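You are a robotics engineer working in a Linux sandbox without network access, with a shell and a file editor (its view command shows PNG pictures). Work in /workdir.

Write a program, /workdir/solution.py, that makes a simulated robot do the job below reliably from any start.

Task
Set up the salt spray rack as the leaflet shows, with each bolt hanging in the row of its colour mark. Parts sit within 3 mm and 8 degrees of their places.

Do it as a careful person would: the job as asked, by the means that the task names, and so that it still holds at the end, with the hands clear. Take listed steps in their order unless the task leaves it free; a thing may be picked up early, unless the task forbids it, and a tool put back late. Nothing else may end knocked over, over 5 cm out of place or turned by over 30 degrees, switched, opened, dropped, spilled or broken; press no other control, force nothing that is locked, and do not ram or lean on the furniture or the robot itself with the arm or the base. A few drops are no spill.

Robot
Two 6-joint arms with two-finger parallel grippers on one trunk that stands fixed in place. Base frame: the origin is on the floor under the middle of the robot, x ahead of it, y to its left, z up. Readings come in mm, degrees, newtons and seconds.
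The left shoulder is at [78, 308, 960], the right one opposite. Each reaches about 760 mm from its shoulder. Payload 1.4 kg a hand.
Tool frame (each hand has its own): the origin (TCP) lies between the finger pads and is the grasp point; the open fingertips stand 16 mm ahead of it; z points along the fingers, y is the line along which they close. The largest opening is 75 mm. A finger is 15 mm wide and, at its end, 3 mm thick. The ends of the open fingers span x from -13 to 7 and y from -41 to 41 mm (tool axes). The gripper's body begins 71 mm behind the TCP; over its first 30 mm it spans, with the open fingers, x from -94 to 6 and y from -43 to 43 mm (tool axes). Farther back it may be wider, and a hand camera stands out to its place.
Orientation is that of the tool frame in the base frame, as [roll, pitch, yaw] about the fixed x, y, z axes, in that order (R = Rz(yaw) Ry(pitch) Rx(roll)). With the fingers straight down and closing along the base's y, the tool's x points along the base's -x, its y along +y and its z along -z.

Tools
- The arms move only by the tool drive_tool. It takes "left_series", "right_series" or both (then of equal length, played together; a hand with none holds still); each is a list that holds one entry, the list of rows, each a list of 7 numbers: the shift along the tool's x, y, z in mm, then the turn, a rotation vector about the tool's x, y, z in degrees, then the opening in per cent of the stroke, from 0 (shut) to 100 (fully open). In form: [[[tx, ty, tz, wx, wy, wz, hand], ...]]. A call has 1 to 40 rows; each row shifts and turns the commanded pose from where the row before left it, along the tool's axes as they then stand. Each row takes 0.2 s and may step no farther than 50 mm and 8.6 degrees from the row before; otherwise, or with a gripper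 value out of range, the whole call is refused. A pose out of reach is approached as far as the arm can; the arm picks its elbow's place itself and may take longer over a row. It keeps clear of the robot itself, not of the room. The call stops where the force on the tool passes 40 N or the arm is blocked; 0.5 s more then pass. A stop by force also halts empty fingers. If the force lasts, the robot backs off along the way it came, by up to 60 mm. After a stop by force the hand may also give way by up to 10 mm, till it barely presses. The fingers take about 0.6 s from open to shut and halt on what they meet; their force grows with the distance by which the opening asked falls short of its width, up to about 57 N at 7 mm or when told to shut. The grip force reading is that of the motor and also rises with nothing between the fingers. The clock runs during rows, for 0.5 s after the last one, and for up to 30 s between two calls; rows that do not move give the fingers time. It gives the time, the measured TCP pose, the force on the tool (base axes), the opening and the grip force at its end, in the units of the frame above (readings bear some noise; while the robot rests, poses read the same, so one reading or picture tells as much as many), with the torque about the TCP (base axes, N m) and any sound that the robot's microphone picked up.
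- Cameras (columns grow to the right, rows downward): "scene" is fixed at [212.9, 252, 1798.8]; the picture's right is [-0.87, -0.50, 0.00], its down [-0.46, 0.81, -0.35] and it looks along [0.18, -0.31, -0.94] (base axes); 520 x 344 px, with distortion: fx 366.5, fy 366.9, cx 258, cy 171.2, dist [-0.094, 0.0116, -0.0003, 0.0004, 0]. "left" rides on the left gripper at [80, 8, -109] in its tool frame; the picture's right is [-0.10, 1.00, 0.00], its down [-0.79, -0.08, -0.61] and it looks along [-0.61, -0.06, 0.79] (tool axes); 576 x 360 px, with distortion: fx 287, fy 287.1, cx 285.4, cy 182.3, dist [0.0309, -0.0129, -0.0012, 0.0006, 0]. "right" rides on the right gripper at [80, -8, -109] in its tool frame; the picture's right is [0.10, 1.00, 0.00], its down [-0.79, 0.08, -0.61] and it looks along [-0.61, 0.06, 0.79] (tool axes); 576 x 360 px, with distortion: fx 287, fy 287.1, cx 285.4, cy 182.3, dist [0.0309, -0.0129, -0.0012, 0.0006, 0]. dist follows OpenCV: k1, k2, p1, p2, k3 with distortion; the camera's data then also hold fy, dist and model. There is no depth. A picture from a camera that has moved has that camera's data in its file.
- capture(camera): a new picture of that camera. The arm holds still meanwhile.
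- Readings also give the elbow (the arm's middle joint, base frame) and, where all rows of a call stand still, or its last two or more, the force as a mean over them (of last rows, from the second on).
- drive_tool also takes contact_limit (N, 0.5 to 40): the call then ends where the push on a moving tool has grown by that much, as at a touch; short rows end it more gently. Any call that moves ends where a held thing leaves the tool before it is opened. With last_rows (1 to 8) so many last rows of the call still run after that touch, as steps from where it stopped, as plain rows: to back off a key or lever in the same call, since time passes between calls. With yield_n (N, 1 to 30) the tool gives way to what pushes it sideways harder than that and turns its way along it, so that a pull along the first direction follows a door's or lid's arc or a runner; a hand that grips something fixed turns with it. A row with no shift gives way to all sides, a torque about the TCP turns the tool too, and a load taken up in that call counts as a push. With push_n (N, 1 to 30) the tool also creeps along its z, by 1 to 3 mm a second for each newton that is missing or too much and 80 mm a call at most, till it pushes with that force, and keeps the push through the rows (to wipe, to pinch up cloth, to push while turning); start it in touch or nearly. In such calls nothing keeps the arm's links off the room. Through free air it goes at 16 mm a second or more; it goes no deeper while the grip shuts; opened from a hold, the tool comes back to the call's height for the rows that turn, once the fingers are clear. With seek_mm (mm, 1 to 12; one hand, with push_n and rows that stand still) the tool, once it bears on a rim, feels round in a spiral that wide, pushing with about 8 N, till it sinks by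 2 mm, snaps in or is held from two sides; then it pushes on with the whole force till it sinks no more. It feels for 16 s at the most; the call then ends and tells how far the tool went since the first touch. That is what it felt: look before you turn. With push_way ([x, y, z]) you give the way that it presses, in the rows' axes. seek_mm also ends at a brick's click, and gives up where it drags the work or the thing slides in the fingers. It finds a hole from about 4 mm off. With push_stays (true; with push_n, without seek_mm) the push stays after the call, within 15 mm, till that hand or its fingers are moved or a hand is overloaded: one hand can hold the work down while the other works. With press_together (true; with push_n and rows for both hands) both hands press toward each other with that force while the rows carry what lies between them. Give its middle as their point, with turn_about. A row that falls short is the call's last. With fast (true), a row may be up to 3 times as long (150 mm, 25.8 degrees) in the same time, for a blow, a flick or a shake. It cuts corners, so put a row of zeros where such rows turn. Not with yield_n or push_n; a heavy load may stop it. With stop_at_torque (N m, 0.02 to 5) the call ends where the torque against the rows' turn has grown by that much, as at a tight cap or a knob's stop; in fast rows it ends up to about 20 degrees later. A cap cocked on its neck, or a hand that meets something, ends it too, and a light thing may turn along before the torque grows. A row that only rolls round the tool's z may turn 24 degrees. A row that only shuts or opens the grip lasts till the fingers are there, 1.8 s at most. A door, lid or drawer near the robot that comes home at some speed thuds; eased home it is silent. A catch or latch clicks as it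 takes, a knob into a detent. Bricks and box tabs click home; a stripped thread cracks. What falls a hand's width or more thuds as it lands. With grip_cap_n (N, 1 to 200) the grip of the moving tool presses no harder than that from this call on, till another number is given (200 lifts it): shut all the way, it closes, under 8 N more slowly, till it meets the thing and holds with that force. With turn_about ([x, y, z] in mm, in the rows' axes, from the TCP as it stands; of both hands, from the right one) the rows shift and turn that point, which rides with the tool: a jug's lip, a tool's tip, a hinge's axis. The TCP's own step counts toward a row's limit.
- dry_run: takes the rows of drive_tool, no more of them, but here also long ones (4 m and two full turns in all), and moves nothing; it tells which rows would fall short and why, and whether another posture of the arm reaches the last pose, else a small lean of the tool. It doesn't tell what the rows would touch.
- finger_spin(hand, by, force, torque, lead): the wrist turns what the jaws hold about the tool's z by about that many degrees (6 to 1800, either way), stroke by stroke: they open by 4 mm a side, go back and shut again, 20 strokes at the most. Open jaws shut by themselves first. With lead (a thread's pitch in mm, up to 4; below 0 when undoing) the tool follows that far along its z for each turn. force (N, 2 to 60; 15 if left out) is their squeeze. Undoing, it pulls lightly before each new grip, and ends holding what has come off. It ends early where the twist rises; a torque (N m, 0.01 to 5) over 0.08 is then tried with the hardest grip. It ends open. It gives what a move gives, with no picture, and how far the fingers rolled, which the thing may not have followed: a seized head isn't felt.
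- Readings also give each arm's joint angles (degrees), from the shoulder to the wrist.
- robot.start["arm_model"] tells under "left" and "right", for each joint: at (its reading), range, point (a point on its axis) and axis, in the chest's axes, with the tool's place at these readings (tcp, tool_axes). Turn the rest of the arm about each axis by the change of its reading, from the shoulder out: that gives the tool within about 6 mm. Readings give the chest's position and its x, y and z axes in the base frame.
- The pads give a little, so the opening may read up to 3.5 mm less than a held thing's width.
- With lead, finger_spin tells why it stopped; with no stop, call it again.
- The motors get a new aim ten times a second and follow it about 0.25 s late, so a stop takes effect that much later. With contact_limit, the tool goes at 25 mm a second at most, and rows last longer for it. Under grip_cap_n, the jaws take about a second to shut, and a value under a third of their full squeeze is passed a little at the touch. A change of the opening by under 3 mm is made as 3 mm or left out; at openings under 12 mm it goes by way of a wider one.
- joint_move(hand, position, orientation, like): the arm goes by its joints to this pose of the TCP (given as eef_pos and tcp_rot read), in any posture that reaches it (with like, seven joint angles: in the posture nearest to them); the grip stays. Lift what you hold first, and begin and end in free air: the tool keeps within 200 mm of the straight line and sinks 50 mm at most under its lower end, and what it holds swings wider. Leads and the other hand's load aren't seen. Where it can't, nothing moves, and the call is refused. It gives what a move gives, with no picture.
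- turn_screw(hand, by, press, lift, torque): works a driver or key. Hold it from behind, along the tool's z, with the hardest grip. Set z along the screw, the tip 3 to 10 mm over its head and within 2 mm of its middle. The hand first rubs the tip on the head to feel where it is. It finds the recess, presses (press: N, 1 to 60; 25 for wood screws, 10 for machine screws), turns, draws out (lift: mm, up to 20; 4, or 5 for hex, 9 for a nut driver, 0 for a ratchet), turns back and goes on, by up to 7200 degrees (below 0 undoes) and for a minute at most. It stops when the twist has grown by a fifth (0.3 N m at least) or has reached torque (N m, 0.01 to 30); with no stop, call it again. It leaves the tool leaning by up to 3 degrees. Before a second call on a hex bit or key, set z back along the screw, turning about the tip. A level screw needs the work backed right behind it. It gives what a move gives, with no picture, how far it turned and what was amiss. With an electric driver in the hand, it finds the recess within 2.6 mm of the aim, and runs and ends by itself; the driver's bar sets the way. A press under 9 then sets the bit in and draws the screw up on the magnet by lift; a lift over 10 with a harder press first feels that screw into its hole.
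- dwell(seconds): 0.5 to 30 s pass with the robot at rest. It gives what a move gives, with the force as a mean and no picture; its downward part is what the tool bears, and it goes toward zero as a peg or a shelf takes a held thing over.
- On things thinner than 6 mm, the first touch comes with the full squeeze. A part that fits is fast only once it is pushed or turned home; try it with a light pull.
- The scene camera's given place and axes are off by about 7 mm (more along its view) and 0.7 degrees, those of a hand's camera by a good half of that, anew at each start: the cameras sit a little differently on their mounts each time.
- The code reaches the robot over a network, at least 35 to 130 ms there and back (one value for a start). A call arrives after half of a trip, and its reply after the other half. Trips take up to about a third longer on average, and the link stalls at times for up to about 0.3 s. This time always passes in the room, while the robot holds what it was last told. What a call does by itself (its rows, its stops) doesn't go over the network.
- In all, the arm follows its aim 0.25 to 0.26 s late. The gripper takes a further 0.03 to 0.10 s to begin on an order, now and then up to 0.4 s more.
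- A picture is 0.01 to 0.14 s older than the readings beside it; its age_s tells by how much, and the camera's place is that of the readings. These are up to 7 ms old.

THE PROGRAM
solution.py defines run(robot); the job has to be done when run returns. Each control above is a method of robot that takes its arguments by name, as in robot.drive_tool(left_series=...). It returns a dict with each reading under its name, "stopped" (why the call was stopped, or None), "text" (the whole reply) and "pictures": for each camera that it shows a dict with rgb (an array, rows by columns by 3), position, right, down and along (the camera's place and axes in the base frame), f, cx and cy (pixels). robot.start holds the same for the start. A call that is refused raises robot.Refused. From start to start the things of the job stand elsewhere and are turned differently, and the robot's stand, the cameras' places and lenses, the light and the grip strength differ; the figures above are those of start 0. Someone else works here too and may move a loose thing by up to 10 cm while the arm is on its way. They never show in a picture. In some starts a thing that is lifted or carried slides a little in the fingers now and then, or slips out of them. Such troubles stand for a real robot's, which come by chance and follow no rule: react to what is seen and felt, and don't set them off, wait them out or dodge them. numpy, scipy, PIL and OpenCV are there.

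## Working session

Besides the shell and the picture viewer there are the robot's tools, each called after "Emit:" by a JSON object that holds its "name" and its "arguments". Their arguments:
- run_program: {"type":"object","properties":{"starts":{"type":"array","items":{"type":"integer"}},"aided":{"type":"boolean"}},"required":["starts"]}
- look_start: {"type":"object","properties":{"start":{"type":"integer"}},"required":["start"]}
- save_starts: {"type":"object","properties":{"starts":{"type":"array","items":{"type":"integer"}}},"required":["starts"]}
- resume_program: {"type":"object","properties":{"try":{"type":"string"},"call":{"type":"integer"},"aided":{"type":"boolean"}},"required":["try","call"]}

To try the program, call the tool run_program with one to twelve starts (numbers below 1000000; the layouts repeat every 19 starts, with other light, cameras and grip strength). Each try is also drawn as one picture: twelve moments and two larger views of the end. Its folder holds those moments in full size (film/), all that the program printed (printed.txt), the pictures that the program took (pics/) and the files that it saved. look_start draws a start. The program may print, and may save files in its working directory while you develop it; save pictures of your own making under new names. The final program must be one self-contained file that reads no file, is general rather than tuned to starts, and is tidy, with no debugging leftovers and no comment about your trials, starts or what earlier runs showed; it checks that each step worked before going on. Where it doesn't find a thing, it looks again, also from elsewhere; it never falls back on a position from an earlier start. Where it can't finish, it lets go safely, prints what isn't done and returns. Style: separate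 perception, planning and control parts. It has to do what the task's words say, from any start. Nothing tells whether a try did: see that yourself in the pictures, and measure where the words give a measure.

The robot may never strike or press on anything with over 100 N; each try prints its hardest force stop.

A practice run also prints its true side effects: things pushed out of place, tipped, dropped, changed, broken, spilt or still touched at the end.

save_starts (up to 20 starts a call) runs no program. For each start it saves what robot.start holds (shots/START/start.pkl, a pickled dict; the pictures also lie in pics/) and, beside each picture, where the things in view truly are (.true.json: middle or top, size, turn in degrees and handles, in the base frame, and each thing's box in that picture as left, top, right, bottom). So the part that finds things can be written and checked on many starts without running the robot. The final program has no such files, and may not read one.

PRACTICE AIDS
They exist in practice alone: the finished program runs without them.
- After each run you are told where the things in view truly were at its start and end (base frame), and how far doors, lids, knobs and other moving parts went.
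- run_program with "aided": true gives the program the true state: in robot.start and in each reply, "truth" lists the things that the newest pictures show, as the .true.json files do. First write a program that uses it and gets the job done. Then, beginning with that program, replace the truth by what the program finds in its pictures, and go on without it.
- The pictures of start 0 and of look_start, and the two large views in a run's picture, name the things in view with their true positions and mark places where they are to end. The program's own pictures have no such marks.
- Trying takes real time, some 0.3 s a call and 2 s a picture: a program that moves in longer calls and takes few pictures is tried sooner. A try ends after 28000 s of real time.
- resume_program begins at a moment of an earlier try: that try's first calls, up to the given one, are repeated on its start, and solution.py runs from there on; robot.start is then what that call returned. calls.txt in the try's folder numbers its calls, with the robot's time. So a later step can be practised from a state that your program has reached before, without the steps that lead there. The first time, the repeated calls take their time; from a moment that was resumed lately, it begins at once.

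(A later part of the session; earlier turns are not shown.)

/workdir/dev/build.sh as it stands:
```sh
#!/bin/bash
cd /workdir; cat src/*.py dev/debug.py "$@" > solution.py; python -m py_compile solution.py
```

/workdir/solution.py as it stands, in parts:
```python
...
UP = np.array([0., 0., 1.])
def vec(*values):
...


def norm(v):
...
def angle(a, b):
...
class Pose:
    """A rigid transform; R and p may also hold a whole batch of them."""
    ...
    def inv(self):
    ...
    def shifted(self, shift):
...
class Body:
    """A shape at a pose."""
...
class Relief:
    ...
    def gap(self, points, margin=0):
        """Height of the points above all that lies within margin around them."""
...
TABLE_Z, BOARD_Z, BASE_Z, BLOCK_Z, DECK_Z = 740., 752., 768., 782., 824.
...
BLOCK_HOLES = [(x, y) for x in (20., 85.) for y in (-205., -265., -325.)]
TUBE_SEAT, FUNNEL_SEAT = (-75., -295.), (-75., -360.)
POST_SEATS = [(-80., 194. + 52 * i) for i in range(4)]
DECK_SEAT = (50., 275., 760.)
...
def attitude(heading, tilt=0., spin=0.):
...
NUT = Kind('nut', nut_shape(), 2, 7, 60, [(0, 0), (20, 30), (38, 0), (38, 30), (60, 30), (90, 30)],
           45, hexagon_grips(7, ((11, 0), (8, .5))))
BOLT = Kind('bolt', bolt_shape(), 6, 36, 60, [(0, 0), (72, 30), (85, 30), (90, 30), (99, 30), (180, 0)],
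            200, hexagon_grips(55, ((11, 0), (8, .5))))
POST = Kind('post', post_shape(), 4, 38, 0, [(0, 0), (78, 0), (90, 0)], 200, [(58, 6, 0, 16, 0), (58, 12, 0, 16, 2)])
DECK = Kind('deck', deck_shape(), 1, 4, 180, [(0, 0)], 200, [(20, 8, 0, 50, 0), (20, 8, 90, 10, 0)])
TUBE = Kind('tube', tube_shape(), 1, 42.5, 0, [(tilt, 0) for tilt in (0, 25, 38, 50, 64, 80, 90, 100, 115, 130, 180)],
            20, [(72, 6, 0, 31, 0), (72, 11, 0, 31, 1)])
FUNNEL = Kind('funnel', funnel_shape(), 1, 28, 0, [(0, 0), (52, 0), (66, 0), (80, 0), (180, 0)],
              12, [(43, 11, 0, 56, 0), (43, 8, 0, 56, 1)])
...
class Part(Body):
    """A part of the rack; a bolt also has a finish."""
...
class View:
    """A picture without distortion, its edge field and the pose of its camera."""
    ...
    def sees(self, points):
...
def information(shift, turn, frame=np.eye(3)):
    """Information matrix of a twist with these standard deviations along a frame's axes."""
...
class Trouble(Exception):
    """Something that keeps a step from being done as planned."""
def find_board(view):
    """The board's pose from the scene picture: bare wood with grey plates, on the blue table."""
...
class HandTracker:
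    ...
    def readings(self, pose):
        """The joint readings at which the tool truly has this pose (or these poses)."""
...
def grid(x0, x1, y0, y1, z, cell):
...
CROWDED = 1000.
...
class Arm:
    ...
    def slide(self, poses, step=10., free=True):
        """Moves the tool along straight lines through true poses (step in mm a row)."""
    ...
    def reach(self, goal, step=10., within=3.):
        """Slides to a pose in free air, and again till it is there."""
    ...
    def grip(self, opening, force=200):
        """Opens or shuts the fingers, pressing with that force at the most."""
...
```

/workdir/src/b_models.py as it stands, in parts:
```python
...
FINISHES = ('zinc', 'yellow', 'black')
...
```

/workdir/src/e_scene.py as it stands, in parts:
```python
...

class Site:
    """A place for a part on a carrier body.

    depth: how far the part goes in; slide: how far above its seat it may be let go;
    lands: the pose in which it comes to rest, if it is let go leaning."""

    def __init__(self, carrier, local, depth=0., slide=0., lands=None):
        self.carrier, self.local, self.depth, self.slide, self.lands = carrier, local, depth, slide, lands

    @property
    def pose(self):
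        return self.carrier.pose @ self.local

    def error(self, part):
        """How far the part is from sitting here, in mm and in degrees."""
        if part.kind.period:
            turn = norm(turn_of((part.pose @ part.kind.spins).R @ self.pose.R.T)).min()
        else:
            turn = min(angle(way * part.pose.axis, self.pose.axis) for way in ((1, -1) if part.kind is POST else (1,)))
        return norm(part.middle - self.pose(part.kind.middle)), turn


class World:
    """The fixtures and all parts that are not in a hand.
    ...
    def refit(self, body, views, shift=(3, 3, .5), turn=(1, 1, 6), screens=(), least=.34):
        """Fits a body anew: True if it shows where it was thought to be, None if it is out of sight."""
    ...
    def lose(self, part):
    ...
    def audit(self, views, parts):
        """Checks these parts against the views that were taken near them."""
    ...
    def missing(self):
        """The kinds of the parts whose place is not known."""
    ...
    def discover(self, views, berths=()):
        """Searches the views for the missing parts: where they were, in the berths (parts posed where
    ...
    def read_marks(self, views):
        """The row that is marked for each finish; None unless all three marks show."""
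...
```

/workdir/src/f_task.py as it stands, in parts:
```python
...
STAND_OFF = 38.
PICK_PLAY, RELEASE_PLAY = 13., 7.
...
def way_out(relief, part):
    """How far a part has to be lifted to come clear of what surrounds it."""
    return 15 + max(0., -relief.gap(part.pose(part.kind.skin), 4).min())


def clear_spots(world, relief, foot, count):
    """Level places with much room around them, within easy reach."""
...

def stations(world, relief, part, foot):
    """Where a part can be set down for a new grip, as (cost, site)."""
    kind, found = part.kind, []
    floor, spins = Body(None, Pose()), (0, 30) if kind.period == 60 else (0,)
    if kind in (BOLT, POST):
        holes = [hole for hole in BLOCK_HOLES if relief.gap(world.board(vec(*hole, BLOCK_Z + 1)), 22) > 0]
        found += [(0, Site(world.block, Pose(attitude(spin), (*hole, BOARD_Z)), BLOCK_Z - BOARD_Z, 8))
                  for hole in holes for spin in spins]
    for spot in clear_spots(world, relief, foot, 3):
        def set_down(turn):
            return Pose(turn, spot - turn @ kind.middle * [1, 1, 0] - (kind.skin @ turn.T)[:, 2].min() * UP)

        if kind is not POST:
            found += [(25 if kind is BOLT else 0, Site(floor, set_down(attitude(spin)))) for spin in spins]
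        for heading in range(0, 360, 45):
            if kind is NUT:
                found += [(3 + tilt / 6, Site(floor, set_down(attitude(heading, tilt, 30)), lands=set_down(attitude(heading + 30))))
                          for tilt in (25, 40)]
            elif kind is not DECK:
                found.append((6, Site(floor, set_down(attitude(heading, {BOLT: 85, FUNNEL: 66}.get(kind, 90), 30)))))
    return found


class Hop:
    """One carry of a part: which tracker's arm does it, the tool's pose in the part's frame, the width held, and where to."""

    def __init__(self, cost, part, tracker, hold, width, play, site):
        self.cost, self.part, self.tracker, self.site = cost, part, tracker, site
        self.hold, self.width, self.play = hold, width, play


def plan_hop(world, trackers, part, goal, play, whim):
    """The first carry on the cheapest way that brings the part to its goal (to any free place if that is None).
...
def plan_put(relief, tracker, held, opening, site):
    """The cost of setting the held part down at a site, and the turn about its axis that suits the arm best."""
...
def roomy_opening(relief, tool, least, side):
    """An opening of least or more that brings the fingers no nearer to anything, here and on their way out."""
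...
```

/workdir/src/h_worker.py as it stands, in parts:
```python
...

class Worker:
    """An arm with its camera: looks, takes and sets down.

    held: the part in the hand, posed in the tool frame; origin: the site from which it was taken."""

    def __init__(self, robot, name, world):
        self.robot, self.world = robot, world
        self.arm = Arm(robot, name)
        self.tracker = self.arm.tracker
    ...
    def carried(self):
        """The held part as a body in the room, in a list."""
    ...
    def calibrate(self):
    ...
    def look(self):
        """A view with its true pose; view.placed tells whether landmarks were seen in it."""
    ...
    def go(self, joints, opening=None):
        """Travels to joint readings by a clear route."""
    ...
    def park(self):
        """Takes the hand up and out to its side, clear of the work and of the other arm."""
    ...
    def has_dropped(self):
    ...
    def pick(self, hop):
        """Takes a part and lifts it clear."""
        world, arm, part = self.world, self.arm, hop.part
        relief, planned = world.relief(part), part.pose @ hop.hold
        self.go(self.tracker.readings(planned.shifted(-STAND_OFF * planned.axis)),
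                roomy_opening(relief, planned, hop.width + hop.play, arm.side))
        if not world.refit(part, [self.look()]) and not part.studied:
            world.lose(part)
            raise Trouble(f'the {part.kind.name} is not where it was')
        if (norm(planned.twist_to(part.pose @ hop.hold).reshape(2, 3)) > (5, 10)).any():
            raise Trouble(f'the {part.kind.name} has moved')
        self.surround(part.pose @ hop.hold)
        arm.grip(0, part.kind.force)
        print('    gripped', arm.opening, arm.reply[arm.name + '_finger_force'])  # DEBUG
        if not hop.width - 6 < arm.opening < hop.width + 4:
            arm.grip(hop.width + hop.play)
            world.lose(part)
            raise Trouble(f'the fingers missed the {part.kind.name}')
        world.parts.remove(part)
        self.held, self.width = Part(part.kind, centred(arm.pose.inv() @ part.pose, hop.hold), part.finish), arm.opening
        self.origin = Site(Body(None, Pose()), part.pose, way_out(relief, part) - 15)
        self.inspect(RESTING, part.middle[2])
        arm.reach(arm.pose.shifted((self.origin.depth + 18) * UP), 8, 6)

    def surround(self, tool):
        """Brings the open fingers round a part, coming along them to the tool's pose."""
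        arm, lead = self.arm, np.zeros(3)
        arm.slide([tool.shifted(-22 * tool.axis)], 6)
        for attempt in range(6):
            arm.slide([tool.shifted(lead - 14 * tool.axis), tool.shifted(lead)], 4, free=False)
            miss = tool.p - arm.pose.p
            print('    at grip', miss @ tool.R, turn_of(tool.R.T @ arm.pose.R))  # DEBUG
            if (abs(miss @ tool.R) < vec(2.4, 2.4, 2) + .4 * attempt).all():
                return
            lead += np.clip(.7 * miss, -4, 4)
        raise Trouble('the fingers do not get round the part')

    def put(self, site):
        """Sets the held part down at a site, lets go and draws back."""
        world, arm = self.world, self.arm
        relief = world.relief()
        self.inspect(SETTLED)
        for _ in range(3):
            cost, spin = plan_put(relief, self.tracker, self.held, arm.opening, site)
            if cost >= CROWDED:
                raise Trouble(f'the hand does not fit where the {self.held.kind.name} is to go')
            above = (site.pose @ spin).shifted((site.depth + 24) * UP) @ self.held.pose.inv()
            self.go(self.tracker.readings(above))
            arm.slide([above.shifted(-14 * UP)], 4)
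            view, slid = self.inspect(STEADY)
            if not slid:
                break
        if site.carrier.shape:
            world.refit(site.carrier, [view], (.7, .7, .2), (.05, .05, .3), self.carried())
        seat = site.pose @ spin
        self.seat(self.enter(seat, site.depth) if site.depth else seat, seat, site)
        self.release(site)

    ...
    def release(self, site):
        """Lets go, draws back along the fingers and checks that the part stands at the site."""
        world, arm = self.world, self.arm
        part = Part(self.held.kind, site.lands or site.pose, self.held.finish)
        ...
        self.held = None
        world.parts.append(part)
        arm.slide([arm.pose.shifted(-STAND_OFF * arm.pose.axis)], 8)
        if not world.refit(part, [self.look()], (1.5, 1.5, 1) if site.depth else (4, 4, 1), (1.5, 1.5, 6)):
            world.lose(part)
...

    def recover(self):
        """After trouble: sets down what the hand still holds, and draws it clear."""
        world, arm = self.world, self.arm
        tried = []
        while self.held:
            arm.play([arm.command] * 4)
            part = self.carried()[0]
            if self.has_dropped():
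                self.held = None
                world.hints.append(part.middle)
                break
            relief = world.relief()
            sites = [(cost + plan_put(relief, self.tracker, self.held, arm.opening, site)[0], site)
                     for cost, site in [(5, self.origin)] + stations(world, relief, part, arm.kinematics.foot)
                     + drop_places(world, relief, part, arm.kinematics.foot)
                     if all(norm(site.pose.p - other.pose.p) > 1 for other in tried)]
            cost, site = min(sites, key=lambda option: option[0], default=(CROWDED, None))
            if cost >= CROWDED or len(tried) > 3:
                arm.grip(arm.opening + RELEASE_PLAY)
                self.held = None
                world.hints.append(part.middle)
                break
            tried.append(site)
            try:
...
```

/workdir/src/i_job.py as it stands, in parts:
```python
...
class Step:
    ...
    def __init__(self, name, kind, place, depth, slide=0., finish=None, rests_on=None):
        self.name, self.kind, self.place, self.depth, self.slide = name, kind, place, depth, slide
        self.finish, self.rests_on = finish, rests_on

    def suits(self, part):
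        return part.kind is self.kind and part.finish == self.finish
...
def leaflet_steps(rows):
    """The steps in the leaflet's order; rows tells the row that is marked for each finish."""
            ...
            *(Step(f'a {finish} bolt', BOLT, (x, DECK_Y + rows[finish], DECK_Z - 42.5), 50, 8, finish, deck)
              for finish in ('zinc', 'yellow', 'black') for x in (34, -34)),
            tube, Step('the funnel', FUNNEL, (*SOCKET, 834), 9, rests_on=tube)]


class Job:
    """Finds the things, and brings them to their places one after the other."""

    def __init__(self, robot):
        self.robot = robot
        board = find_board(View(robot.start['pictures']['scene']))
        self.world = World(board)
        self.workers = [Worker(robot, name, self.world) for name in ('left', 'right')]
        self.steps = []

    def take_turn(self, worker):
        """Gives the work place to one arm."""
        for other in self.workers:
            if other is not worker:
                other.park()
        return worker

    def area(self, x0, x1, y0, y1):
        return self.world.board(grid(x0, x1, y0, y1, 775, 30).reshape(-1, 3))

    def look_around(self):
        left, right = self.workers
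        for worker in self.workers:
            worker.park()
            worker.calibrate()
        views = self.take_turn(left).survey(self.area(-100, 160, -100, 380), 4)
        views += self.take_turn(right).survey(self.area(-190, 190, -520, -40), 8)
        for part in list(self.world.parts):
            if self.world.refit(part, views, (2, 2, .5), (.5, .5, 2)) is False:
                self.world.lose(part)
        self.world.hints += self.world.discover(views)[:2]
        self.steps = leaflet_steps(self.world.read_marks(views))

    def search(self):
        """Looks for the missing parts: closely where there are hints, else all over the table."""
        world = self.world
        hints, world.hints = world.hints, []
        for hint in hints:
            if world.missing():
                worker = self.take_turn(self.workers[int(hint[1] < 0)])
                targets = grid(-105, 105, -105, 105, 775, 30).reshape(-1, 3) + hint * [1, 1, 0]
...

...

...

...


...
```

```bash
cd /workdir; python - <<'E'
def sub(path,a,b,count=1):
    s=open(path).read(); assert a in s,(path,a); open(path,'w').write(s.replace(a,b,count))
p='src/h_worker.py'
s=open(p).read()
s=s[:s.index('    def recover(self):')]+'''    def recover(self):
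        """After trouble: sets down what the hand still holds, or notes where it has left the hand."""
        world, arm, tried = self.world, self.arm, []
        while self.held:
            arm.play([arm.command] * 4)
            part, relief, foot = self.carried()[0], world.relief(), arm.kinematics.foot
            options = [(5, self.origin)] + stations(world, relief, part, foot) + drop_places(world, relief, part, foot)
            options = [(price + plan_put(relief, self.tracker, self.held, arm.opening, site)[0], site)
                       for price, site in options if all(norm(site.pose.p - other.pose.p) > 1 for other in tried)]
            cost, site = min(options, key=lambda option: option[0], default=(CROWDED, None))
            if self.has_dropped() or cost >= CROWDED or len(tried) > 3:
                arm.grip(arm.opening + RELEASE_PLAY)
                self.held = None
                world.hints.append(part.middle)
                return
            tried.append(site)
            try:
                arm.reach(arm.pose.shifted(way_out(relief, part) * UP), 8, 6)
                self.put(site)
            except Trouble as trouble:
                print(trouble)
'''
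open(p,'w').write(s)
sub(p,'''        self.surround(part.pose @ hop.hold)
        arm.grip(0, part.kind.force)
        print('    gripped', arm.opening, arm.reply[arm.name + '_finger_force'])  # DEBUG
        if not hop.width - 6 < arm.opening < hop.width + 4:
            arm.grip(hop.width + hop.play)
            world.lose(part)
            raise Trouble(f'the fingers missed the {part.kind.name}')
''','''        if not self.grasp(part.pose @ hop.hold, hop.width, part.kind.force):
            arm.grip(opening)
            self.withdraw()
            world.lose(part)
            raise Trouble(f'the fingers missed the {part.kind.name}')
''')
sub(p,'''        self.go(self.tracker.readings(planned.shifted(-STAND_OFF * planned.axis)),
                roomy_opening(relief, planned, hop.width + hop.play, arm.side))
''','''        opening = roomy_opening(relief, planned, hop.width + hop.play, arm.side)
        self.go(self.tracker.readings(planned.shifted(-STAND_OFF * planned.axis)), opening)
''')
sub(p,'''    def surround(self, tool):
        """Brings the open fingers round a part, coming along them to the tool's pose."""''','''    def grasp(self, tool, width, force):
        """Comes along the open fingers to the tool's pose and shuts them; True if they hold something that wide."""''')
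sub(p,'''                return
            lead += np.clip(.7 * miss, -4, 4)
        raise Trouble('the fingers do not get round the part')
''','''                arm.grip(0, force)
                print('    gripped', arm.opening, arm.reply[arm.name + '_finger_force'])  # DEBUG
                return width - 6 < arm.opening < width + 4
            lead += np.clip(.7 * miss, -4, 4)
        return False

    def withdraw(self):
        self.arm.slide([self.arm.pose.shifted(-STAND_OFF * self.arm.pose.axis)], 8)
''')
sub(p,'''        arm.slide([arm.pose.shifted(-STAND_OFF * arm.pose.axis)], 8)
        if not world.refit(part, [self.look()], (1.5''','''        self.withdraw()
        if not world.refit(part, [self.look()], (1.5''')
sub(p,'''        self.origin = Site(Body(None, Pose()), part.pose, way_out(relief, part) - 15)''','''        self.origin = Site(FLOOR, part.pose, max(way_out(relief, part) - 16, 0))''')
sub(p,"if site.carrier.shape:","if site.carrier is not FLOOR:")
sub(p,'''class Worker:''','''RESTING = information((1.2, 1.2, .25), (1, 1, 2))
SETTLED = information(.45, .7)
STEADY = information(.12, .2)


class Worker:''')
sub('src/e_scene.py','''class Site:''','''FLOOR = Body(None, Pose())


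class Site:''')
p='src/f_task.py'
sub(p,"    return 15 + max(0., -relief.gap(part.pose(part.kind.skin), 4).min())","    return max(0., 15 - relief.gap(part.pose(part.kind.skin), 4).min())")
s=open(p).read()
a=s.index('def stations('); b=s.index('class Hop')
s=s[:a]+'''def set_down(kind, turn, spot):
    """The pose of a part that touches the ground with its middle over a spot."""
    return Pose(turn, spot - turn @ kind.middle * [1, 1, 0] - (kind.skin @ turn.T)[:, 2].min() * UP)


def stations(world, relief, part, foot):
    """Where a part can be set down for a new grip, as (cost, site)."""
    kind, found = part.kind, []
    spins = (0, 30) if kind.period == 60 else (0,)
    if kind in (BOLT, POST):
        holes = [hole for hole in BLOCK_HOLES if relief.gap(world.board(vec(*hole, BLOCK_Z + 1)), 22) > 0]
        found += [(0, Site(world.block, Pose(attitude(spin), (*hole, BOARD_Z)), BLOCK_Z - BOARD_Z, 8))
                  for hole in holes for spin in spins]
    for spot in clear_spots(world, relief, foot, 0 if kind is DECK else 3):
        if kind is not POST:
            found += [(25 if kind is BOLT else 0, Site(FLOOR, set_down(kind, attitude(spin), spot))) for spin in spins]
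        for heading in range(0, 360, 45):
            if kind is NUT:
                found += [(3 + tilt / 6, Site(FLOOR, set_down(kind, attitude(heading, tilt, 30), spot),
                                              lands=set_down(kind, attitude(heading + 30), spot))) for tilt in (25, 40)]
            else:
                found.append((6, Site(FLOOR, set_down(kind, attitude(heading, {BOLT: 85, FUNNEL: 66}.get(kind, 90), 30), spot))))
    return found


def drop_places(world, relief, part, foot):
    """Where a part can be let go on the ground just as it is held, as (cost, site)."""
    return [(60, Site(FLOOR, set_down(part.kind, part.pose.R, spot))) for spot in clear_spots(world, relief, foot, 3)]


'''+s[b:]
open(p,'w').write(s)

p='src/i_job.py'
s=open(p).read()
s=s.replace("        self.finish, self.rests_on = finish, rests_on\n","        self.finish, self.rests_on = finish, rests_on\n        self.tries = self.failures = 0\n")
s=s.replace("for finish in ('zinc', 'yellow', 'black') for x","for finish in FINISHES for x")
s=s[:s.index('class Job:')]+'''class Job:
    """Finds the things, and brings them to their places one after the other."""

    TRIES = 14

    def __init__(self, robot, board):
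        self.world = World(board)
        self.workers = [Worker(robot, name, self.world) for name in ('left', 'right')]
        self.steps = []
        self.rng = np.random.default_rng(2)

    def take_turn(self, worker):
        """Gives the work place to one arm."""
        for other in self.workers:
            if other is not worker:
                other.park()
        return worker

    def survey(self, worker, area, limit, near=330.):
        """Views of an area (x0, x1, y0, y1 in the board's frame)."""
        targets = self.world.board(grid(*area, 0, 30).reshape(-1, 3))
        targets[:, 2] = np.clip(15 - self.world.relief().gap(targets), 775, 850)
        return self.take_turn(worker).survey(targets, limit, near)

    def berths(self):
        """Parts, posed in all the holes and seats in which one may have come to sit."""
        seats = [(kind, (*hole, BOARD_Z)) for kind in (BOLT, POST) for hole in BLOCK_HOLES]
        seats += [(POST, (*seat, BOARD_Z + 2)) for seat in POST_SEATS]
        seats += [(DECK, DECK_SEAT), (TUBE, (*TUBE_SEAT, BOARD_Z)), (FUNNEL, (*FUNNEL_SEAT, BOARD_Z))]
        return ([Part(step.kind, step.site(self.world).pose) for step in self.steps]
                + [Part(kind, self.world.board @ Pose(None, place)) for kind, place in seats])

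    def digest(self, views, hints):
        """Checks the known parts against the views and looks for the missing ones; keeps so many new hints."""
        world = self.world
        roofed = any(step.kind is DECK and step.part(world) for step in self.steps)
        world.audit(views, [part for part in world.parts if not (roofed and part.kind is POST)])
        doubts = world.discover(views, self.berths())
        world.hints = world.hints + doubts[:hints] if world.missing() else []

    def look_around(self):
        left, right = self.workers
        for worker in self.workers:
            worker.park()
            worker.calibrate()
        views, rows = [], None
        for _ in range(3):
            views += self.survey(left, (-100, 160, -100, 380), 4) + self.survey(right, (-190, 190, -520, -40), 8)
            self.digest(views, 2)
            rows = self.world.read_marks(views)
            if rows and self.world.leaflet:
                break
        if not rows:
            raise Trouble('the colour marks do not show')
        self.steps = leaflet_steps(rows)

    def search(self):
        """Looks closely at the first hint or, if there is none, all over the table."""
        left, right = self.workers
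        if self.world.hints:
            x, y, _ = self.world.board.inv()(self.world.hints.pop(0))
            self.digest(self.survey(left if y > 60 else right, (x - 105, x + 105, y - 105, y + 105), 5, 260), 0)
        else:
            self.digest(self.survey(left, (-220, 200, -40, 560), 6) + self.survey(right, (-220, 200, -580, 40), 10), 2)

    def plan(self, step, parts, loose):
        """The next carry for a step: of one of these parts or, if none can be gripped, of a loose neighbour."""
        def whim(count):
            return self.rng.uniform(0, min(4 * step.failures, 12), count)

        trackers = [worker.tracker for worker in self.workers]
        neighbours = [other for other in loose if other.kind is not DECK
                      and any(0 < norm(other.middle - part.middle) < 90 for part in parts)]
        for choice, goal in ((parts, step.site(self.world)), (neighbours, None)):
            for play in (PICK_PLAY, PICK_PLAY - 5):
                hops = [hop for hop in (plan_hop(self.world, trackers, part, goal, play, whim) for part in choice) if hop]
                if hops:
                    return min(hops, key=lambda hop: hop.cost)
        raise Trouble(f'there is no way to grip {step.name}')

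    def work_on(self, step):
        """One search or one carry toward getting a step done."""
        world = self.world
        placed = [other.part(world) for other in self.steps]
        loose = [part for part in world.parts if part not in placed]
        parts = [part for part in loose if step.suits(part)]
        if world.hints or not parts:
            return self.search()
        hop = self.plan(step, parts, loose)
        worker = self.take_turn(next(worker for worker in self.workers if worker.tracker is hop.tracker))
        try:
            worker.pick(hop)
            worker.put(hop.site)
        finally:
            worker.recover()

    def undone(self):
        return [step for step in self.steps if step.part(self.world) is None]

    def build(self):
        """Works on the first step that is not done, till all are."""
        while self.undone():
            step = self.undone()[0]
            step.tries += 1
            if step.tries > self.TRIES:
                raise Trouble(f'too many tries for {step.name}')
            print('STEP', step.name, step.place, 'try', step.tries)  # DEBUG
            if step.failures > 2: raise Trouble('debug cap')  # DEBUG
            try:
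                self.work_on(step)
            except Trouble as trouble:
                print(f'{step.name}: {trouble}')
                step.failures += 1

    def run(self):
        try:
            self.look_around()
            for _ in range(3):
                self.build()
                self.digest(self.survey(self.workers[1], (-60, 60, -130, 130), 4, 240), 0)
                if not self.undone():
                    break
        except Trouble as trouble:
            print('Giving up:', trouble)
        for worker in self.workers:
            try:
                worker.park()
            except Trouble as trouble:
                print(f'The {worker.arm.name} hand is not parked: {trouble}')
        for step in self.undone():
            print('Not done:', step.name)
        print('The rack is set up.' if self.steps and not self.undone() else 'The rack is not finished.')


def run(robot):
    """Finds the board, in the scene's picture or else in new ones, and does the job."""
    remember_truth(robot)  # DEBUG
    board = find_board(View(robot.start['pictures']['scene']))
    for camera in ('scene', 'right', 'left'):
        board = board or find_board(View(robot.capture(camera=camera)['pictures'][camera]))
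    if board is None:
        print('The rack is not begun: its board does not show.')
    else:
        Job(robot, board).run()
'''
open(p,'w').write(s)
E
cat > dev/debug.py <<'E'


import pickle, time
np.set_printoptions(precision=2, suppress=True, linewidth=170)
COUNT, TRUE, TRACES = [0], {}, []
CENTRES = {'nut': 7, 'bolt': 30, 'tube': 42.5, 'funnel': 24, 'post': 38, 'deck': 15}
def remember_truth(robot):
    for t in robot.start.get('truth') or []:
        if t['name'].endswith('base') or t['name'].endswith('board'): TRUE['base'] = t['centre']
def truth_of(worker, part):
    if not getattr(worker, 'truth', None) or 'base' not in TRUE: return None
    W = worker.world.board @ Pose(None, (-TRUE['base'][0], -TRUE['base'][1], 0))
    c = part.pose(vec(0, 0, CENTRES[part.kind.name]))
    ts = [t for t in worker.truth if t['name'].split()[-1] == part.kind.name]
    if not ts: return None
    t = min(ts, key=lambda t: norm(W(vec(*t['centre'])) - c))
    return c - W(vec(*t['centre'])), t
def check_held(worker):
    r = truth_of(worker, worker.carried()[0])
    if r: print('      held err', r[0], 'tilt', round(angle(worker.carried()[0].pose.axis, UP), 1), r[1].get('tilt'))
def log_trace(arm, path, driven, free):
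    TRACES.append((arm.name, np.array(path), arm.joints, driven, free, arm.opening, arm.order))
    pickle.dump(TRACES, open('traces.pkl', 'wb'))
def note(tag, worker, view, *values):
    COUNT[0] += 1
    print('   ', tag, COUNT[0], worker.arm.name[0], 't', worker.arm.reply['time_s'], *values)
    for part in worker.world.parts:
        r = view.sees(part.middle) and truth_of(worker, part)
        if r and 3 < norm(r[0]) and not getattr(part, 'told', 0) and COUNT[0] > 12 and norm(part.middle - view.pose.p) < 300:
            part.told = 1; print('      OFF', part.kind.name, part.middle, r[0], r[1].get('tilt'))
    with open(f'v{COUNT[0]:03d}.pkl', 'wb') as f:
        pickle.dump(dict(rgb=cv2.imencode('.png', view.rgb)[1], focal=view.focal, centre=view.centre, R=view.pose.R, p=view.pose.p, board=(worker.world.board.R, worker.world.board.p),
                         mount=(worker.camera.mount.R, worker.camera.mount.p), opening=worker.arm.opening, truth=getattr(worker, 'truth', None), base=TRUE.get('base'),
                         parts=[(p.kind.name, p.pose.R, p.pose.p) for p in worker.world.parts + worker.carried()]), f)
E
bash dev/build.sh; python -m pyflakes solution.py 2>&1 | head
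```

```text
python3.13: No module named pyflakes
```

Emit:
{"name": "run_program", "arguments": {"starts": [1], "aided": true}}

```text
start 1: the program ran to its end; ended at 775 s after 517 calls; force stops 0; side effects: none; picture: runs/011_start1/film.png
truly, at the start (base frame, mm): plated sample nut middle [515.0, -461.0, 759.0], turned -25.0 degrees; plated sample nut middle [356.0, -188.0, 747.0], turned -143.0 degrees; rack post middle [430.0, 265.0, 792.0], turned -90.0 degrees; rack post middle [430.0, 213.0, 792.0], turned -90.0 degrees; rack post middle [430.0, 161.0, 792.0], turned -90.0 degrees; rack post middle [430.0, 109.0, 792.0], turned -90.0 degrees; rack deck middle [560.0, 190.0, 775.0], turned -90.0 degrees; zinc sample bolt middle [353.0, -305.0, 770.0], turned -13.0 degrees; zinc sample bolt middle [679.0, -228.0, 770.0], turned 15.0 degrees; yellow sample bolt middle [467.0, -496.0, 770.0], turned 75.0 degrees; yellow sample bolt middle [694.0, -325.0, 770.0], turned -178.0 degrees; black sample bolt middle [481.0, -289.0, 782.0], turned -117.0 degrees; black sample bolt middle [412.0, -206.0, 782.0], turned 42.0 degrees; fog collector tube middle [353.0, -240.0, 782.0], turned 8.0 degrees; fog collector funnel middle [390.0, -477.0, 776.0], turned 125.0 degrees; salt spray rack work board middle [510.0, -85.0, 761.0], turned -90.0 degrees
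truly, at the end (base frame, mm): plated sample nut middle [474.0, -159.0, 775.0], turned -30.0 degrees; plated sample nut middle [475.0, -203.0, 775.0], turned 30.0 degrees; rack post middle [554.0, 37.0, 796.0], turned -105.0 degrees; rack post middle [466.0, -113.0, 796.0], turned -120.0 degrees; rack post middle [554.0, -113.0, 796.0], turned -120.0 degrees; rack deck middle [510.0, -38.0, 839.0], turned -90.0 degrees; zinc sample bolt middle [544.0, 7.0, 812.0], turned -31.0 degrees; zinc sample bolt middle [476.0, 7.0, 812.0], turned 91.0 degrees; yellow sample bolt middle [544.0, -38.0, 812.0], turned 92.0 degrees; yellow sample bolt middle [476.0, -39.0, 812.0], turned -90.0 degrees; black sample bolt middle [476.0, -83.0, 812.0], turned -88.0 degrees; black sample bolt middle [544.0, -82.0, 812.0], turned 32.0 degrees; fog collector tube middle [538.0, -183.0, 799.0], turned 7.0 degrees; fog collector funnel middle [537.0, -183.0, 854.0], turned 175.0 degrees
.23 -0.16 -0.26 -0.05 -0.02 -0.07]
    inspect  0.61 0.62 93 0.5 [-0.16  0.14  0.13 -0.1  -0.09  0.05] [-1.05  0.11  1.19 -0.05 -0.41  0.09]
      held err [ 0.42 -0.09  0.45] tilt 0.2 0
    look 152 r t 744.3 0.63 179 [ 0.22  0.01 -0.13 -0.02 -0.04 -0.  ]
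    inspect  0.63 0.66 93 0.3 [ 0.01 -0.    0.01  0.01  0.02 -0.  ] [-0.49 -0.04  0.62  0.02 -0.16 -0.05]
      held err [ 0.45  0.4  -0.35] tilt 0.2 0
    refit tube 0.73 66 [ 0.04 -0.16  0.02  0.01  0.   -0.  ]
    hover [-0.07 -0.82 19.06  0.02  0.14 -0.07]
    peck 0 8 [-0.61  0.02  1.07 -0.02 -0.06  0.1 ] lead [0. 0. 0. 0. 0. 0.] [0.9, 0.2, 2.3]
    down 0.0 [ 1.57 -0.49 -1.84  0.01 -0.15 -0.1 ] [0.8, 0.3, 0.9]
    look 153 r t 750.9 0.63 232 [-0.23  0.39 -0.11  0.05  0.04  0.05]
      OFF funnel [ 533.47 -158.76  861.59] [-1.54  0.23  3.59] 0
    refit funnel 0.76 103 [ 0.15 -0.35 -2.53  0.08  0.25  0.  ]
    placed [2.58 0.26]
STEP the funnel (28.0, -98.0, 834) try 14
  hop 0.8 direct 0.8 arm -1 [43. 11.  0. 56.  0.] 25 goal
    look 154 r t 752.8 0.63 234 [ 0.1  -0.33 -0.08 -0.06 -0.02 -0.  ]
    refit funnel 0.78 103 [ 0.7  -0.09 -0.4  -0.08  0.01  0.03]
    at grip [ 2.15 -0.5   0.6 ] [ 0.07 -0.49 -0.09]
    gripped 54.7 11.3
    look 155 r t 759.0 0.6 201 [ 0.24 -0.11  0.25  0.06 -0.05 -0.05]
    inspect  0.64 0.65 93 0.2 [ 0.24 -0.11  0.01 -0.03 -0.1   0.01] [-0.18 -0.1   0.53 -0.01 -0.25  0.02]
      held err [-0.64 -0.04  0.63] tilt 0.2 0
    reach [ 0.94  0.4   1.17 -0.01 -0.31 -0.05]
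    look 156 r t 760.8 0.64 187 [ 0.15 -0.21 -0.14 -0.03 -0.01 -0.08]
    inspect  0.61 0.63 93 0.6 [-0.13  0.18  0.21 -0.12 -0.02  0.06] [-1.2   0.05  1.49 -0.02 -0.42  0.03]
      held err [-0.42 -0.49  0.16] tilt 0.5 0
    look 157 r t 764.1 0.62 181 [ 0.08 -0.66 -0.29 -0.09  0.02 -0.1 ]
    inspect  0.65 0.69 93 0.5 [-0.04  0.    0.02  0.   -0.03 -0.  ] [-0.88 -0.12  1.    0.06 -0.36 -0.12]
      held err [-0.08  0.31  0.96] tilt 0.3 0
    refit tube 0.72 67 [-0.13  0.28  0.03  0.    0.   -0.  ]
    hover [-0.49 -1.21 17.35 -0.06  0.17 -0.2 ]
    peck 0 8 [ 1.   -0.24  0.2  -0.08 -0.03 -0.01] lead [0. 0. 0. 0. 0. 0.] [-1.1, -0.1, 2.3]
    down 0.0 [ 2.32 -1.13  0.25 -0.03 -0.21 -0.21] [5.3, 1.4, 0.5]
    look 158 r t 770.6 0.62 198 [ 0.01  1.47  0.03  0.12 -0.04  0.21]
      OFF funnel [ 533.34 -158.49  861.61] [ 0.34 -0.5   3.61] 0
    refit funnel 0.78 104 [-0.64 -0.27 -2.81  0.03  0.17  0.01]
    placed [2.88 0.17]
Giving up: too many tries for the funnel
Not done: the funnel
The rack is not finished.
```

```bash
cd /workdir; grep -vE "^    look|refit|hop" runs/011_start1/printed.txt | cut -c1-170 | sed -n 11,190p
```

```text
STEP a nut (-35.0, -74.0, 768.0) try 1
    at grip [-1.22  0.9   3.69] [0.1  0.15 0.07]
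    at grip [ 1.26 -1.68  0.26] [ 0.28 -0.15 -0.13]
    gripped 23.2 43.8
    inspect  0.66 0.7 49 0.4 [-0.67 -0.33  0.05 -0.08 -0.59  0.26] [-1.71 -0.31  1.04 -0.06 -2.13  0.31]
      held err [ 0.29 -0.41  0.  ] tilt 1.2 1
    reach [-0.36  1.18 -5.54  0.08  0.25  0.11]
    inspect  0.68 0.73 49 0.4 [-0.2   0.02  0.01 -0.02 -0.31  0.06] [-1.4   0.08  1.27 -0.08 -1.94  0.12]
      held err [ 0.2  -0.28 -0.32] tilt 1.5 1
    inspect  0.65 0.6 49 0.3 [ 0.   -0.02  0.01 -0.01 -0.01  0.01] [-0.78 -0.03  0.96 -0.28 -0.24  0.33]
      held err [ 0.45  0.37 -0.94] tilt 0.4 1
    hover [-0.75 -1.73 29.21 -0.36 -0.05 -0.05]
    peck 0 8 [ 0.33 -0.05 16.98  0.05 -0.31 -0.06] lead [0. 0. 0. 0. 0. 0.] [0.9, 0.6, 3.2]
    peck 0 13 [-1.52  0.63  6.79  0.03  0.05  0.04] lead [0. 0. 0. 0. 0. 0.] [-1.7, -0.5, 1.7]
    down 0.0 [-0.76  1.39  0.03  0.03 -0.16  0.01] [1.6, -0.8, 2.6]
    placed [0.49 2.06]
STEP a nut (-35.0, -119.0, 768.0) try 1
    at grip [0.08 0.77 0.48] [-0.05 -0.04  0.12]
    gripped 23.2 44.1
    inspect  0.48 0.52 48 3.6 [-0.27 -0.26 -0.02 -0.18 -0.19  0.03] [ 1.89 -0.31  1.62 -0.04  8.54 -0.16]
      held err [ 0.01 -0.27 -0.02] tilt 0.2 1
    reach [-1.61 -1.58  1.57 -0.05  0.04 -0.02]
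    inspect  0.7 0.74 47 0.3 [-0.1   0.09  0.03 -0.05 -0.21 -0.05] [-0.79  0.17  0.8  -0.17 -1.09 -0.31]
      held err [-0.24 -0.08 -0.44] tilt 0.2 1
    inspect SLID 0.23 0.64 47 5.3 [-0.05 -0.   -0.03  0.    0.02  0.  ] [-0.25  0.05  4.95  0.04 -0.56 -0.38]
      held err [-0.49 -0.15  0.15] tilt 0.6 2
    inspect  0.64 0.67 50 0.2 [ 0.    0.01  0.01  0.    0.   -0.01] [-0.76  0.07  0.99  0.03 -0.51 -0.42]
      held err [-0.25  0.51 -0.06] tilt 0.1 1
    hover [-0.25  0.25 28.06  0.02  0.06 -0.31]
    peck 0 8 [ 0.38  1.39 14.48  0.28 -0.01  0.21] lead [0. 0. 0. 0. 0. 0.] [-1.0, -0.5, 2.3]
    down 0.0 [ 0.16  1.03  0.23  0.28  0.03 -0.03] [0.8, 0.8, 4.1]
    placed [0.65 0.81]
STEP a post (44.0, -28.0, 758.0) try 1
    at grip [-1.18 -1.16 -0.02] [ 0.01  0.04 -0.12]
    gripped 14.9 56.8
    inspect  0.6 0.61 64 0.8 [-1.11 -0.97  0.7   0.57 -0.45 -0.47] [-1.44 -0.95  1.11  0.28  1.05 -0.93]
      held err [ 0.51  0.6  -0.24] tilt 0.9 1
    reach [ 0.   -1.8  -1.19 -0.13  0.11 -0.  ]
    inspect  0.64 0.69 65 0.6 [-0.66  0.16  0.45 -0.1  -0.6   0.06] [-1.59  0.21  1.1  -0.07 -1.82  0.19]
      held err [ 0.49  0.96 -0.61] tilt 1.0 1
    inspect  0.56 0.63 65 0.8 [-0.08  0.18  0.03 -0.11 -0.06  0.08] [-1.18  0.61  1.   -0.24 -0.58  0.66]
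      held err [ 1.42  0.54 -0.84] tilt 0.1 1
    hover [ 1.26 -1.33 21.2   0.1   0.08 -0.43]
    peck 0 8 [ 1.91  1.5   6.5  -0.01 -0.76  0.41] lead [0. 0. 0. 0. 0. 0.] [-0.8, 0.2, 2.1]
    peck 0 13 [ 1.45  0.94 -1.52  0.13 -0.72 -0.02] lead [0. 0. 0. 0. 0. 0.] [-4.6, -1.7, 2.3]
    down 0.0 [ 2.13  0.52 -0.84  0.14 -0.74 -0.02] [-4.6, -1.5, 0.7]
    placed [0.5  0.16]
STEP a post (44.0, 122.0, 758.0) try 1
    at grip [ 1.29  0.27 -0.75] [ 0.09 -0.33  0.08]
    gripped 14.8 57.2
    inspect  0.54 0.56 63 0.4 [ 0.49  0.05 -0.42 -0.18  0.49  0.1 ] [ 0.89  0.08 -1.22 -0.08  0.88  0.19]
      held err [ 1.81 -0.32 -0.39] tilt 0.2 0
    reach [-1.6  -1.54 -0.67  0.04  0.16 -0.2 ]
    inspect  0.58 0.58 63 0.2 [-0.31  0.02  0.11 -0.09 -0.23  0.05] [-0.43  0.02  0.06 -0.05 -0.49  0.1 ]
      held err [1.8  0.01 0.  ] tilt 0.2 0
    inspect  0.6 0.63 63 0.3 [ 0.   -0.03 -0.03  0.01  0.02 -0.01] [ 0.24  0.02 -0.84 -0.01 -0.43  0.03]
      held err [ 2.04 -0.23 -0.69] tilt 0.4 0
    hover [ 1.14  1.8  18.29  0.41  0.09 -0.32]
    peck 0 8 [ 1.43 -1.47  4.34 -0.17 -0.39 -0.12] lead [0. 0. 0. 0. 0. 0.] [-2.5, 2.0, 2.2]
    down 0.0 [ 1.94 -0.16  1.73 -0.23 -0.47 -0.02] [-1.0, 0.1, 2.5]
    down 0.0 [ 2.35 -2.07 -0.51 -0.33 -0.64 -0.12] [2.9, -1.0, 4.1]
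    placed [1.21 0.74]
STEP a post (-44.0, -28.0, 758.0) try 1
    at grip [-0.83 -0.46  0.64] [-0.16  0.01  0.09]
    gripped 14.9 57.1
    inspect  0.5 0.53 64 1.5 [-1.2  -0.37  0.72  0.14 -0.24 -0.09] [-1.92 -0.41  2.09  0.1  -2.64 -0.26]
      held err [ 1.89  0.21 -0.24] tilt 0.5 0
    reach [ 1.68  0.58  0.67 -0.02  0.03  0.08]
    inspect  0.6 0.59 64 0.3 [-0.01  0.07 -0.49 -0.04  0.32  0.03] [ 0.21  0.14 -1.19 -0.06  0.33  0.18]
      held err [ 1.58 -0.57 -0.28] tilt 0.2 0
    inspect  0.57 0.59 64 0.4 [ 0.05 -0.03 -0.03  0.02  0.05 -0.01] [ 0.29 -0.07 -0.07  0.02  1.22 -0.06]
      held err [ 0.53 -0.89 -0.28] tilt 1.1 1
    hover [-1.04  4.51 14.76  0.8   0.75  0.09]
    peck 0 8 [ 0.42 -1.93  7.7  -0.35 -0.23  0.2 ] lead [0. 0. 0. 0. 0. 0.] [0.0, 2.0, 4.4]
    peck 0 13 [ 1.18 -1.53  0.2  -0.38 -0.47 -0.05] lead [0. 0. 0. 0. 0. 0.] [-0.3, -0.3, 4.0]
    down 0.0 [ 0.86 -1.38  0.32 -0.11 -0.33  0.  ] [-5.0, 5.3, 0.9]
    placed [1.11 1.06]
STEP a post (-44.0, 122.0, 758.0) try 1
    at grip [-1.96 -0.21 -1.17] [0.07 0.55 0.07]
    gripped 14.8 57.8
    inspect  0.41 0.47 57 3.2 [-1.28  0.17  0.3  -0.29 -0.4   0.06] [-5.69  0.39  1.71 -0.43 -3.66  0.36]
      held err [ 0.37  1.31 -0.26] tilt 1.1 0
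    reach [ 0.11  0.1   0.65 -0.15 -0.03 -0.04]
    inspect  0.53 0.53 57 0.9 [-0.24  0.03  0.07 -0.03 -0.24  0.01] [-1.04  0.16  2.14 -0.21  1.54  0.26]
      held err [ 0.85  0.35 -0.73] tilt 1.3 0
    inspect  0.43 0.53 57 0.7 [ 0.01 -0.04  0.01  0.04  0.   -0.01] [-0.68 -0.19  2.57  0.06  2.09 -0.01]
      held err [-0.61 -0.2  -0.61] tilt 0.2 1
    hover [ 0.45  0.72 19.43 -0.1  -0.2   0.16]
    peck 0 8 [-0.04 -0.87  1.57  0.12  0.14 -0.04] lead [0. 0. 0. 0. 0. 0.] [-0.3, -0.8, 3.0]
    down 0.0 [1.02 0.11 0.25 0.07 0.07 0.07] [2.3, -2.3, -1.4]
    placed [1.26 0.61]
STEP the deck (0, 47.0, 824.0) try 1
    at grip [ 1.43 -0.68  0.45] [-0.15 -0.49 -0.06]
    gripped 49.7 56.8
    inspect SLID 0.51 0.59 290 2.1 [-0.1  -0.6  -0.32  0.19 -0.14  0.32] [ 0.58 -0.05 -0.98  0.16 -0.18 -0.07]
      held err [-0.37  1.39  0.02] tilt 0.1 0
    reach [ 6.98  0.49  6.87 -0.53 -1.73  0.1 ]
    reach [ 2.63 -0.68  2.37  0.03 -0.71  0.15]
    inspect  0.56 0.56 287 0.0 [-0.02 -0.03 -0.03  0.05 -0.03  0.02] [-0.02 -0.03 -0.04  0.05 -0.03  0.02]
      held err [-0.88  0.87  0.16] tilt 0.9 1
    inspect  0.59 0.59 287 0.1 [-0.    0.01  0.02  0.01  0.   -0.01] [-0.04  0.05  0.08  0.04 -0.01 -0.  ]
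      held err [-1.53  1.05  0.08] tilt 0.8 1
    hover [ 0.23  3.16 18.15  0.41  0.62  0.05]
    peck 0 8 [-0.18  0.13  0.82  0.26 -0.03 -0.21] lead [0. 0. 0. 0. 0. 0.] [-0.3, 1.9, -0.1]
    down 0.0 [ 1.03  0.71  0.58  0.18 -0.17  0.11] [-2.3, 4.0, 0.7]
    placed [1.4  0.38]
STEP a zinc bolt (34, 92.0, 781.5) try 1
    at grip [1.48 2.12 1.44] [0.36 0.06 0.01]
    gripped 23.2 56.8
    inspect SLID 0.52 0.68 68 2.1 [-0.83  1.53  0.55 -1.7  -0.23  0.4 ] [-2.1   1.47  1.57 -0.81  1.99  1.47]
      held err [0.16 2.74 0.14] tilt 2.5 2
    reach [-0.56  0.74 -0.57  0.2   0.02  0.03]
    inspect  0.69 0.7 68 0.1 [-0.02 -0.11  0.05  0.01  0.   -0.04] [-0.09 -0.12  0.21 -0.03  0.14 -0.14]
      held err [ 0.09  2.92 -0.38] tilt 2.4 2
    inspect  0.78 0.79 68 0.2 [-0.01 -0.02 -0.01  0.01  0.01 -0.02] [-0.02 -0.08  0.1  -0.11  0.29 -0.4 ]
      held err [2.19 1.24 0.44] tilt 1.2 0
    hover [-2.34 -1.88 55.76 -0.57  0.72 -0.41]
    peck 0 8 [ 1.28  1.05 44.1   0.14 -0.55  0.11] lead [0. 0. 0. 0. 0. 0.] [1.0, 0.7, 1.0]
    down 4.383884011790087 [ 1.84  2.25  4.99  0.19 -0.25  0.11] [0.9, 0.6, 2.4]
    placed [0.61 1.06]
STEP a zinc bolt (-34, 92.0, 781.5) try 1
    at grip [-3.9   1.54 -0.89] [ 0.23  0.18 -0.02]
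    at grip [-0.73 -0.33  0.8 ] [-0.09  0.28 -0.22]
    gripped 23.4 57.1
    inspect  0.64 0.64 70 0.1 [-0.31  0.03  0.09 -0.06 -0.06  0.43] [-0.26  0.04 -0.1   0.   -0.11  0.49]
      held err [ 3.4  -1.67  0.02] tilt 0.7 0
    reach [ 5.17 -0.51  4.61  0.22 -1.17 -0.09]
    reach [ 1.2   0.9   2.21 -0.02 -0.28 -0.01]
    inspect  0.64 0.7 70 1.1 [ 0.1   0.09 -0.09  0.01  0.11  0.06] [0.46 0.24 0.85 0.08 3.69 0.28]
      held err [ 3.97 -1.47 -0.77] tilt 1.1 0
    inspect  0.66 0.67 70 0.1 [-0.02  0.1  -0.01 -0.04  0.    0.05] [-0.07  0.17 -0.01  0.05 -0.01  0.19]
      held err [ 1.38  2.79 -0.15] tilt 1.5 1
    hover [-3.03 -4.58 53.03 -1.02  0.82 -0.02]
    peck 0 8 [ 0.44  3.13 41.7   0.29 -0.08  0.05] lead [0. 0. 0. 0. 0. 0.] [-0.7, -0.2, 2.8]
    down 5.382965559898253 [ 1.67  3.53  4.89  0.23 -0.35  0.16] [-1.1, -0.7, 1.9]
      OFF bolt [540.04  30.51 818.17] [68.08 -1.41  0.18] 0
    placed [0.68 0.53]
STEP a yellow bolt (34, 47.0, 781.5) try 1
    at grip [-0.44  0.31  1.06] [-0.08 -0.25 -0.04]
    gripped 23.4 57.3
    inspect  0.39 0.39 67 0.2 [-0.7   0.38  0.34 -0.67  0.29 -0.25] [-0.64  0.51  0.29 -0.48  0.45  0.34]
      held err [ 1.7  -1.17 -0.13] tilt 1.5 1
    reach [ 2.03 -0.52  1.94 -0.31 -0.48 -0.11]
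    inspect  0.6 0.6 67 0.2 [ 0.01  0.1  -0.01 -0.2   0.07  0.04] [-0.32  0.16  0.44 -0.31  0.1  -0.01]
      held err [ 1.23 -1.2  -0.25] tilt 2.3 1
    inspect  0.7 0.72 67 0.4 [-0.05  0.04  0.01 -0.03 -0.03  0.02] [-0.62  0.15  0.79 -0.16 -0.03  0.19]
      held err [ 2.51 -0.05 -0.1 ] tilt 0.7 1
    hover [-1.99 -1.75 57.12 -0.54  0.17 -0.01]
    peck 0 8 [ 0.53  0.26 41.27  0.33 -0.2  -0.02] lead [0. 0. 0. 0. 0. 0.] [-0.5, 0.5, 1.6]
    down 5.768213462355902 [ 1.96  0.12  6.04  0.23 -0.24 -0.02] [0.3, 0.8, 3.0]
a yellow bolt: the bolt does not show where it was set down
STEP a yellow bolt (34, 47.0, 781.5) try 2
  found bolt yellow [539.49 -12.74 817.98] [ 0. -0.  1.]
STEP a yellow bolt (-34, 47.0, 781.5) try 1
    at grip [-1.02  1.17 -1.19] [0.29 0.23 0.07]
    gripped 23.4 57.1
    inspect  0.73 0.73 70 0.1 [-0.55  0.29  0.25  0.26 -0.13  0.69] [-0.54  0.3   0.11  0.13 -0.28  0.61]
      held err [ 2.48 -2.29 -0.52] tilt 0.3 0
    reach [ 4.75  0.02  9.06  0.07 -1.66 -0.08]
    reach [ 2.65 -1.37  4.57 -0.01 -0.78 -0.2 ]
    inspect  0.72 0.73 70 0.1 [-0.09  0.03  0.04  0.04 -0.13  0.07] [-0.05  0.04 -0.06  0.13 -0.23  0.19]
      held err [ 3.14 -1.24 -0.18] tilt 1.0 1
    inspect  0.62 0.71 70 0.9 [ 0.02  0.07 -0.08 -0.04  0.08  0.05] [ 0.61  0.25 -0.02  0.14  3.24  0.45]
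      held err [2.06 2.77 0.73] tilt 1.1 1
    hover [-3.08 -2.31 53.23 -0.56  0.86 -0.12]
    peck 0 8 [ 3.17  1.92 49.2   0.44 -0.77  0.24] lead [0. 0. 0. 0. 0. 0.] [-0.4, -1.3, 3.8]
    peck 0 13 [ 1.34  1.3  38.96  0.4   0.05 -0.07] lead [0. 0. 0. 0. 0. 0.] [-0.2, -0.5, 2.1]
    down 6.948563091778055 [ 1.31  2.07  7.66  0.01 -0.17  0.36] [0.4, 0.2, 1.2]
    placed [0.64 1.89]
STEP a black bolt (34, 2.0, 781.5) try 1
    at grip [-1.25  0.09 -0.25] [ 0.17  0.14 -0.16]
    gripped 23.2 57.2
    inspect  0.59 0.61 67 0.2 [-0.3   0.4   0.18 -0.61  0.34  0.1 ] [-0.61  0.48  0.91 -0.36  0.7   0.55]
      held err [ 0.87  0.28 -0.1 ] tilt 1.8 0
    reach [ 3.26 -0.07  2.45  0.17 -0.72 -0.28]
    inspect  0.65 0.68 67 0.5 [-0.1  -0.11  0.08  0.04  0.02 -0.06] [-1.22  0.    1.72 -0.05  0.06 -0.19]
      held err [0.68 0.37 0.29] tilt 2.6 1
    inspect  0.68 0.73 67 0.5 [ 0.02  0.02  0.03 -0.01 -0.    0.  ] [-1.04  0.07  1.71 -0.09  0.12 -0.2 ]
      held err [ 1.67 -0.26 -0.44] tilt 0.6 1
    hover [-0.26  0.59 57.2  -0.14  0.44  0.06]
```

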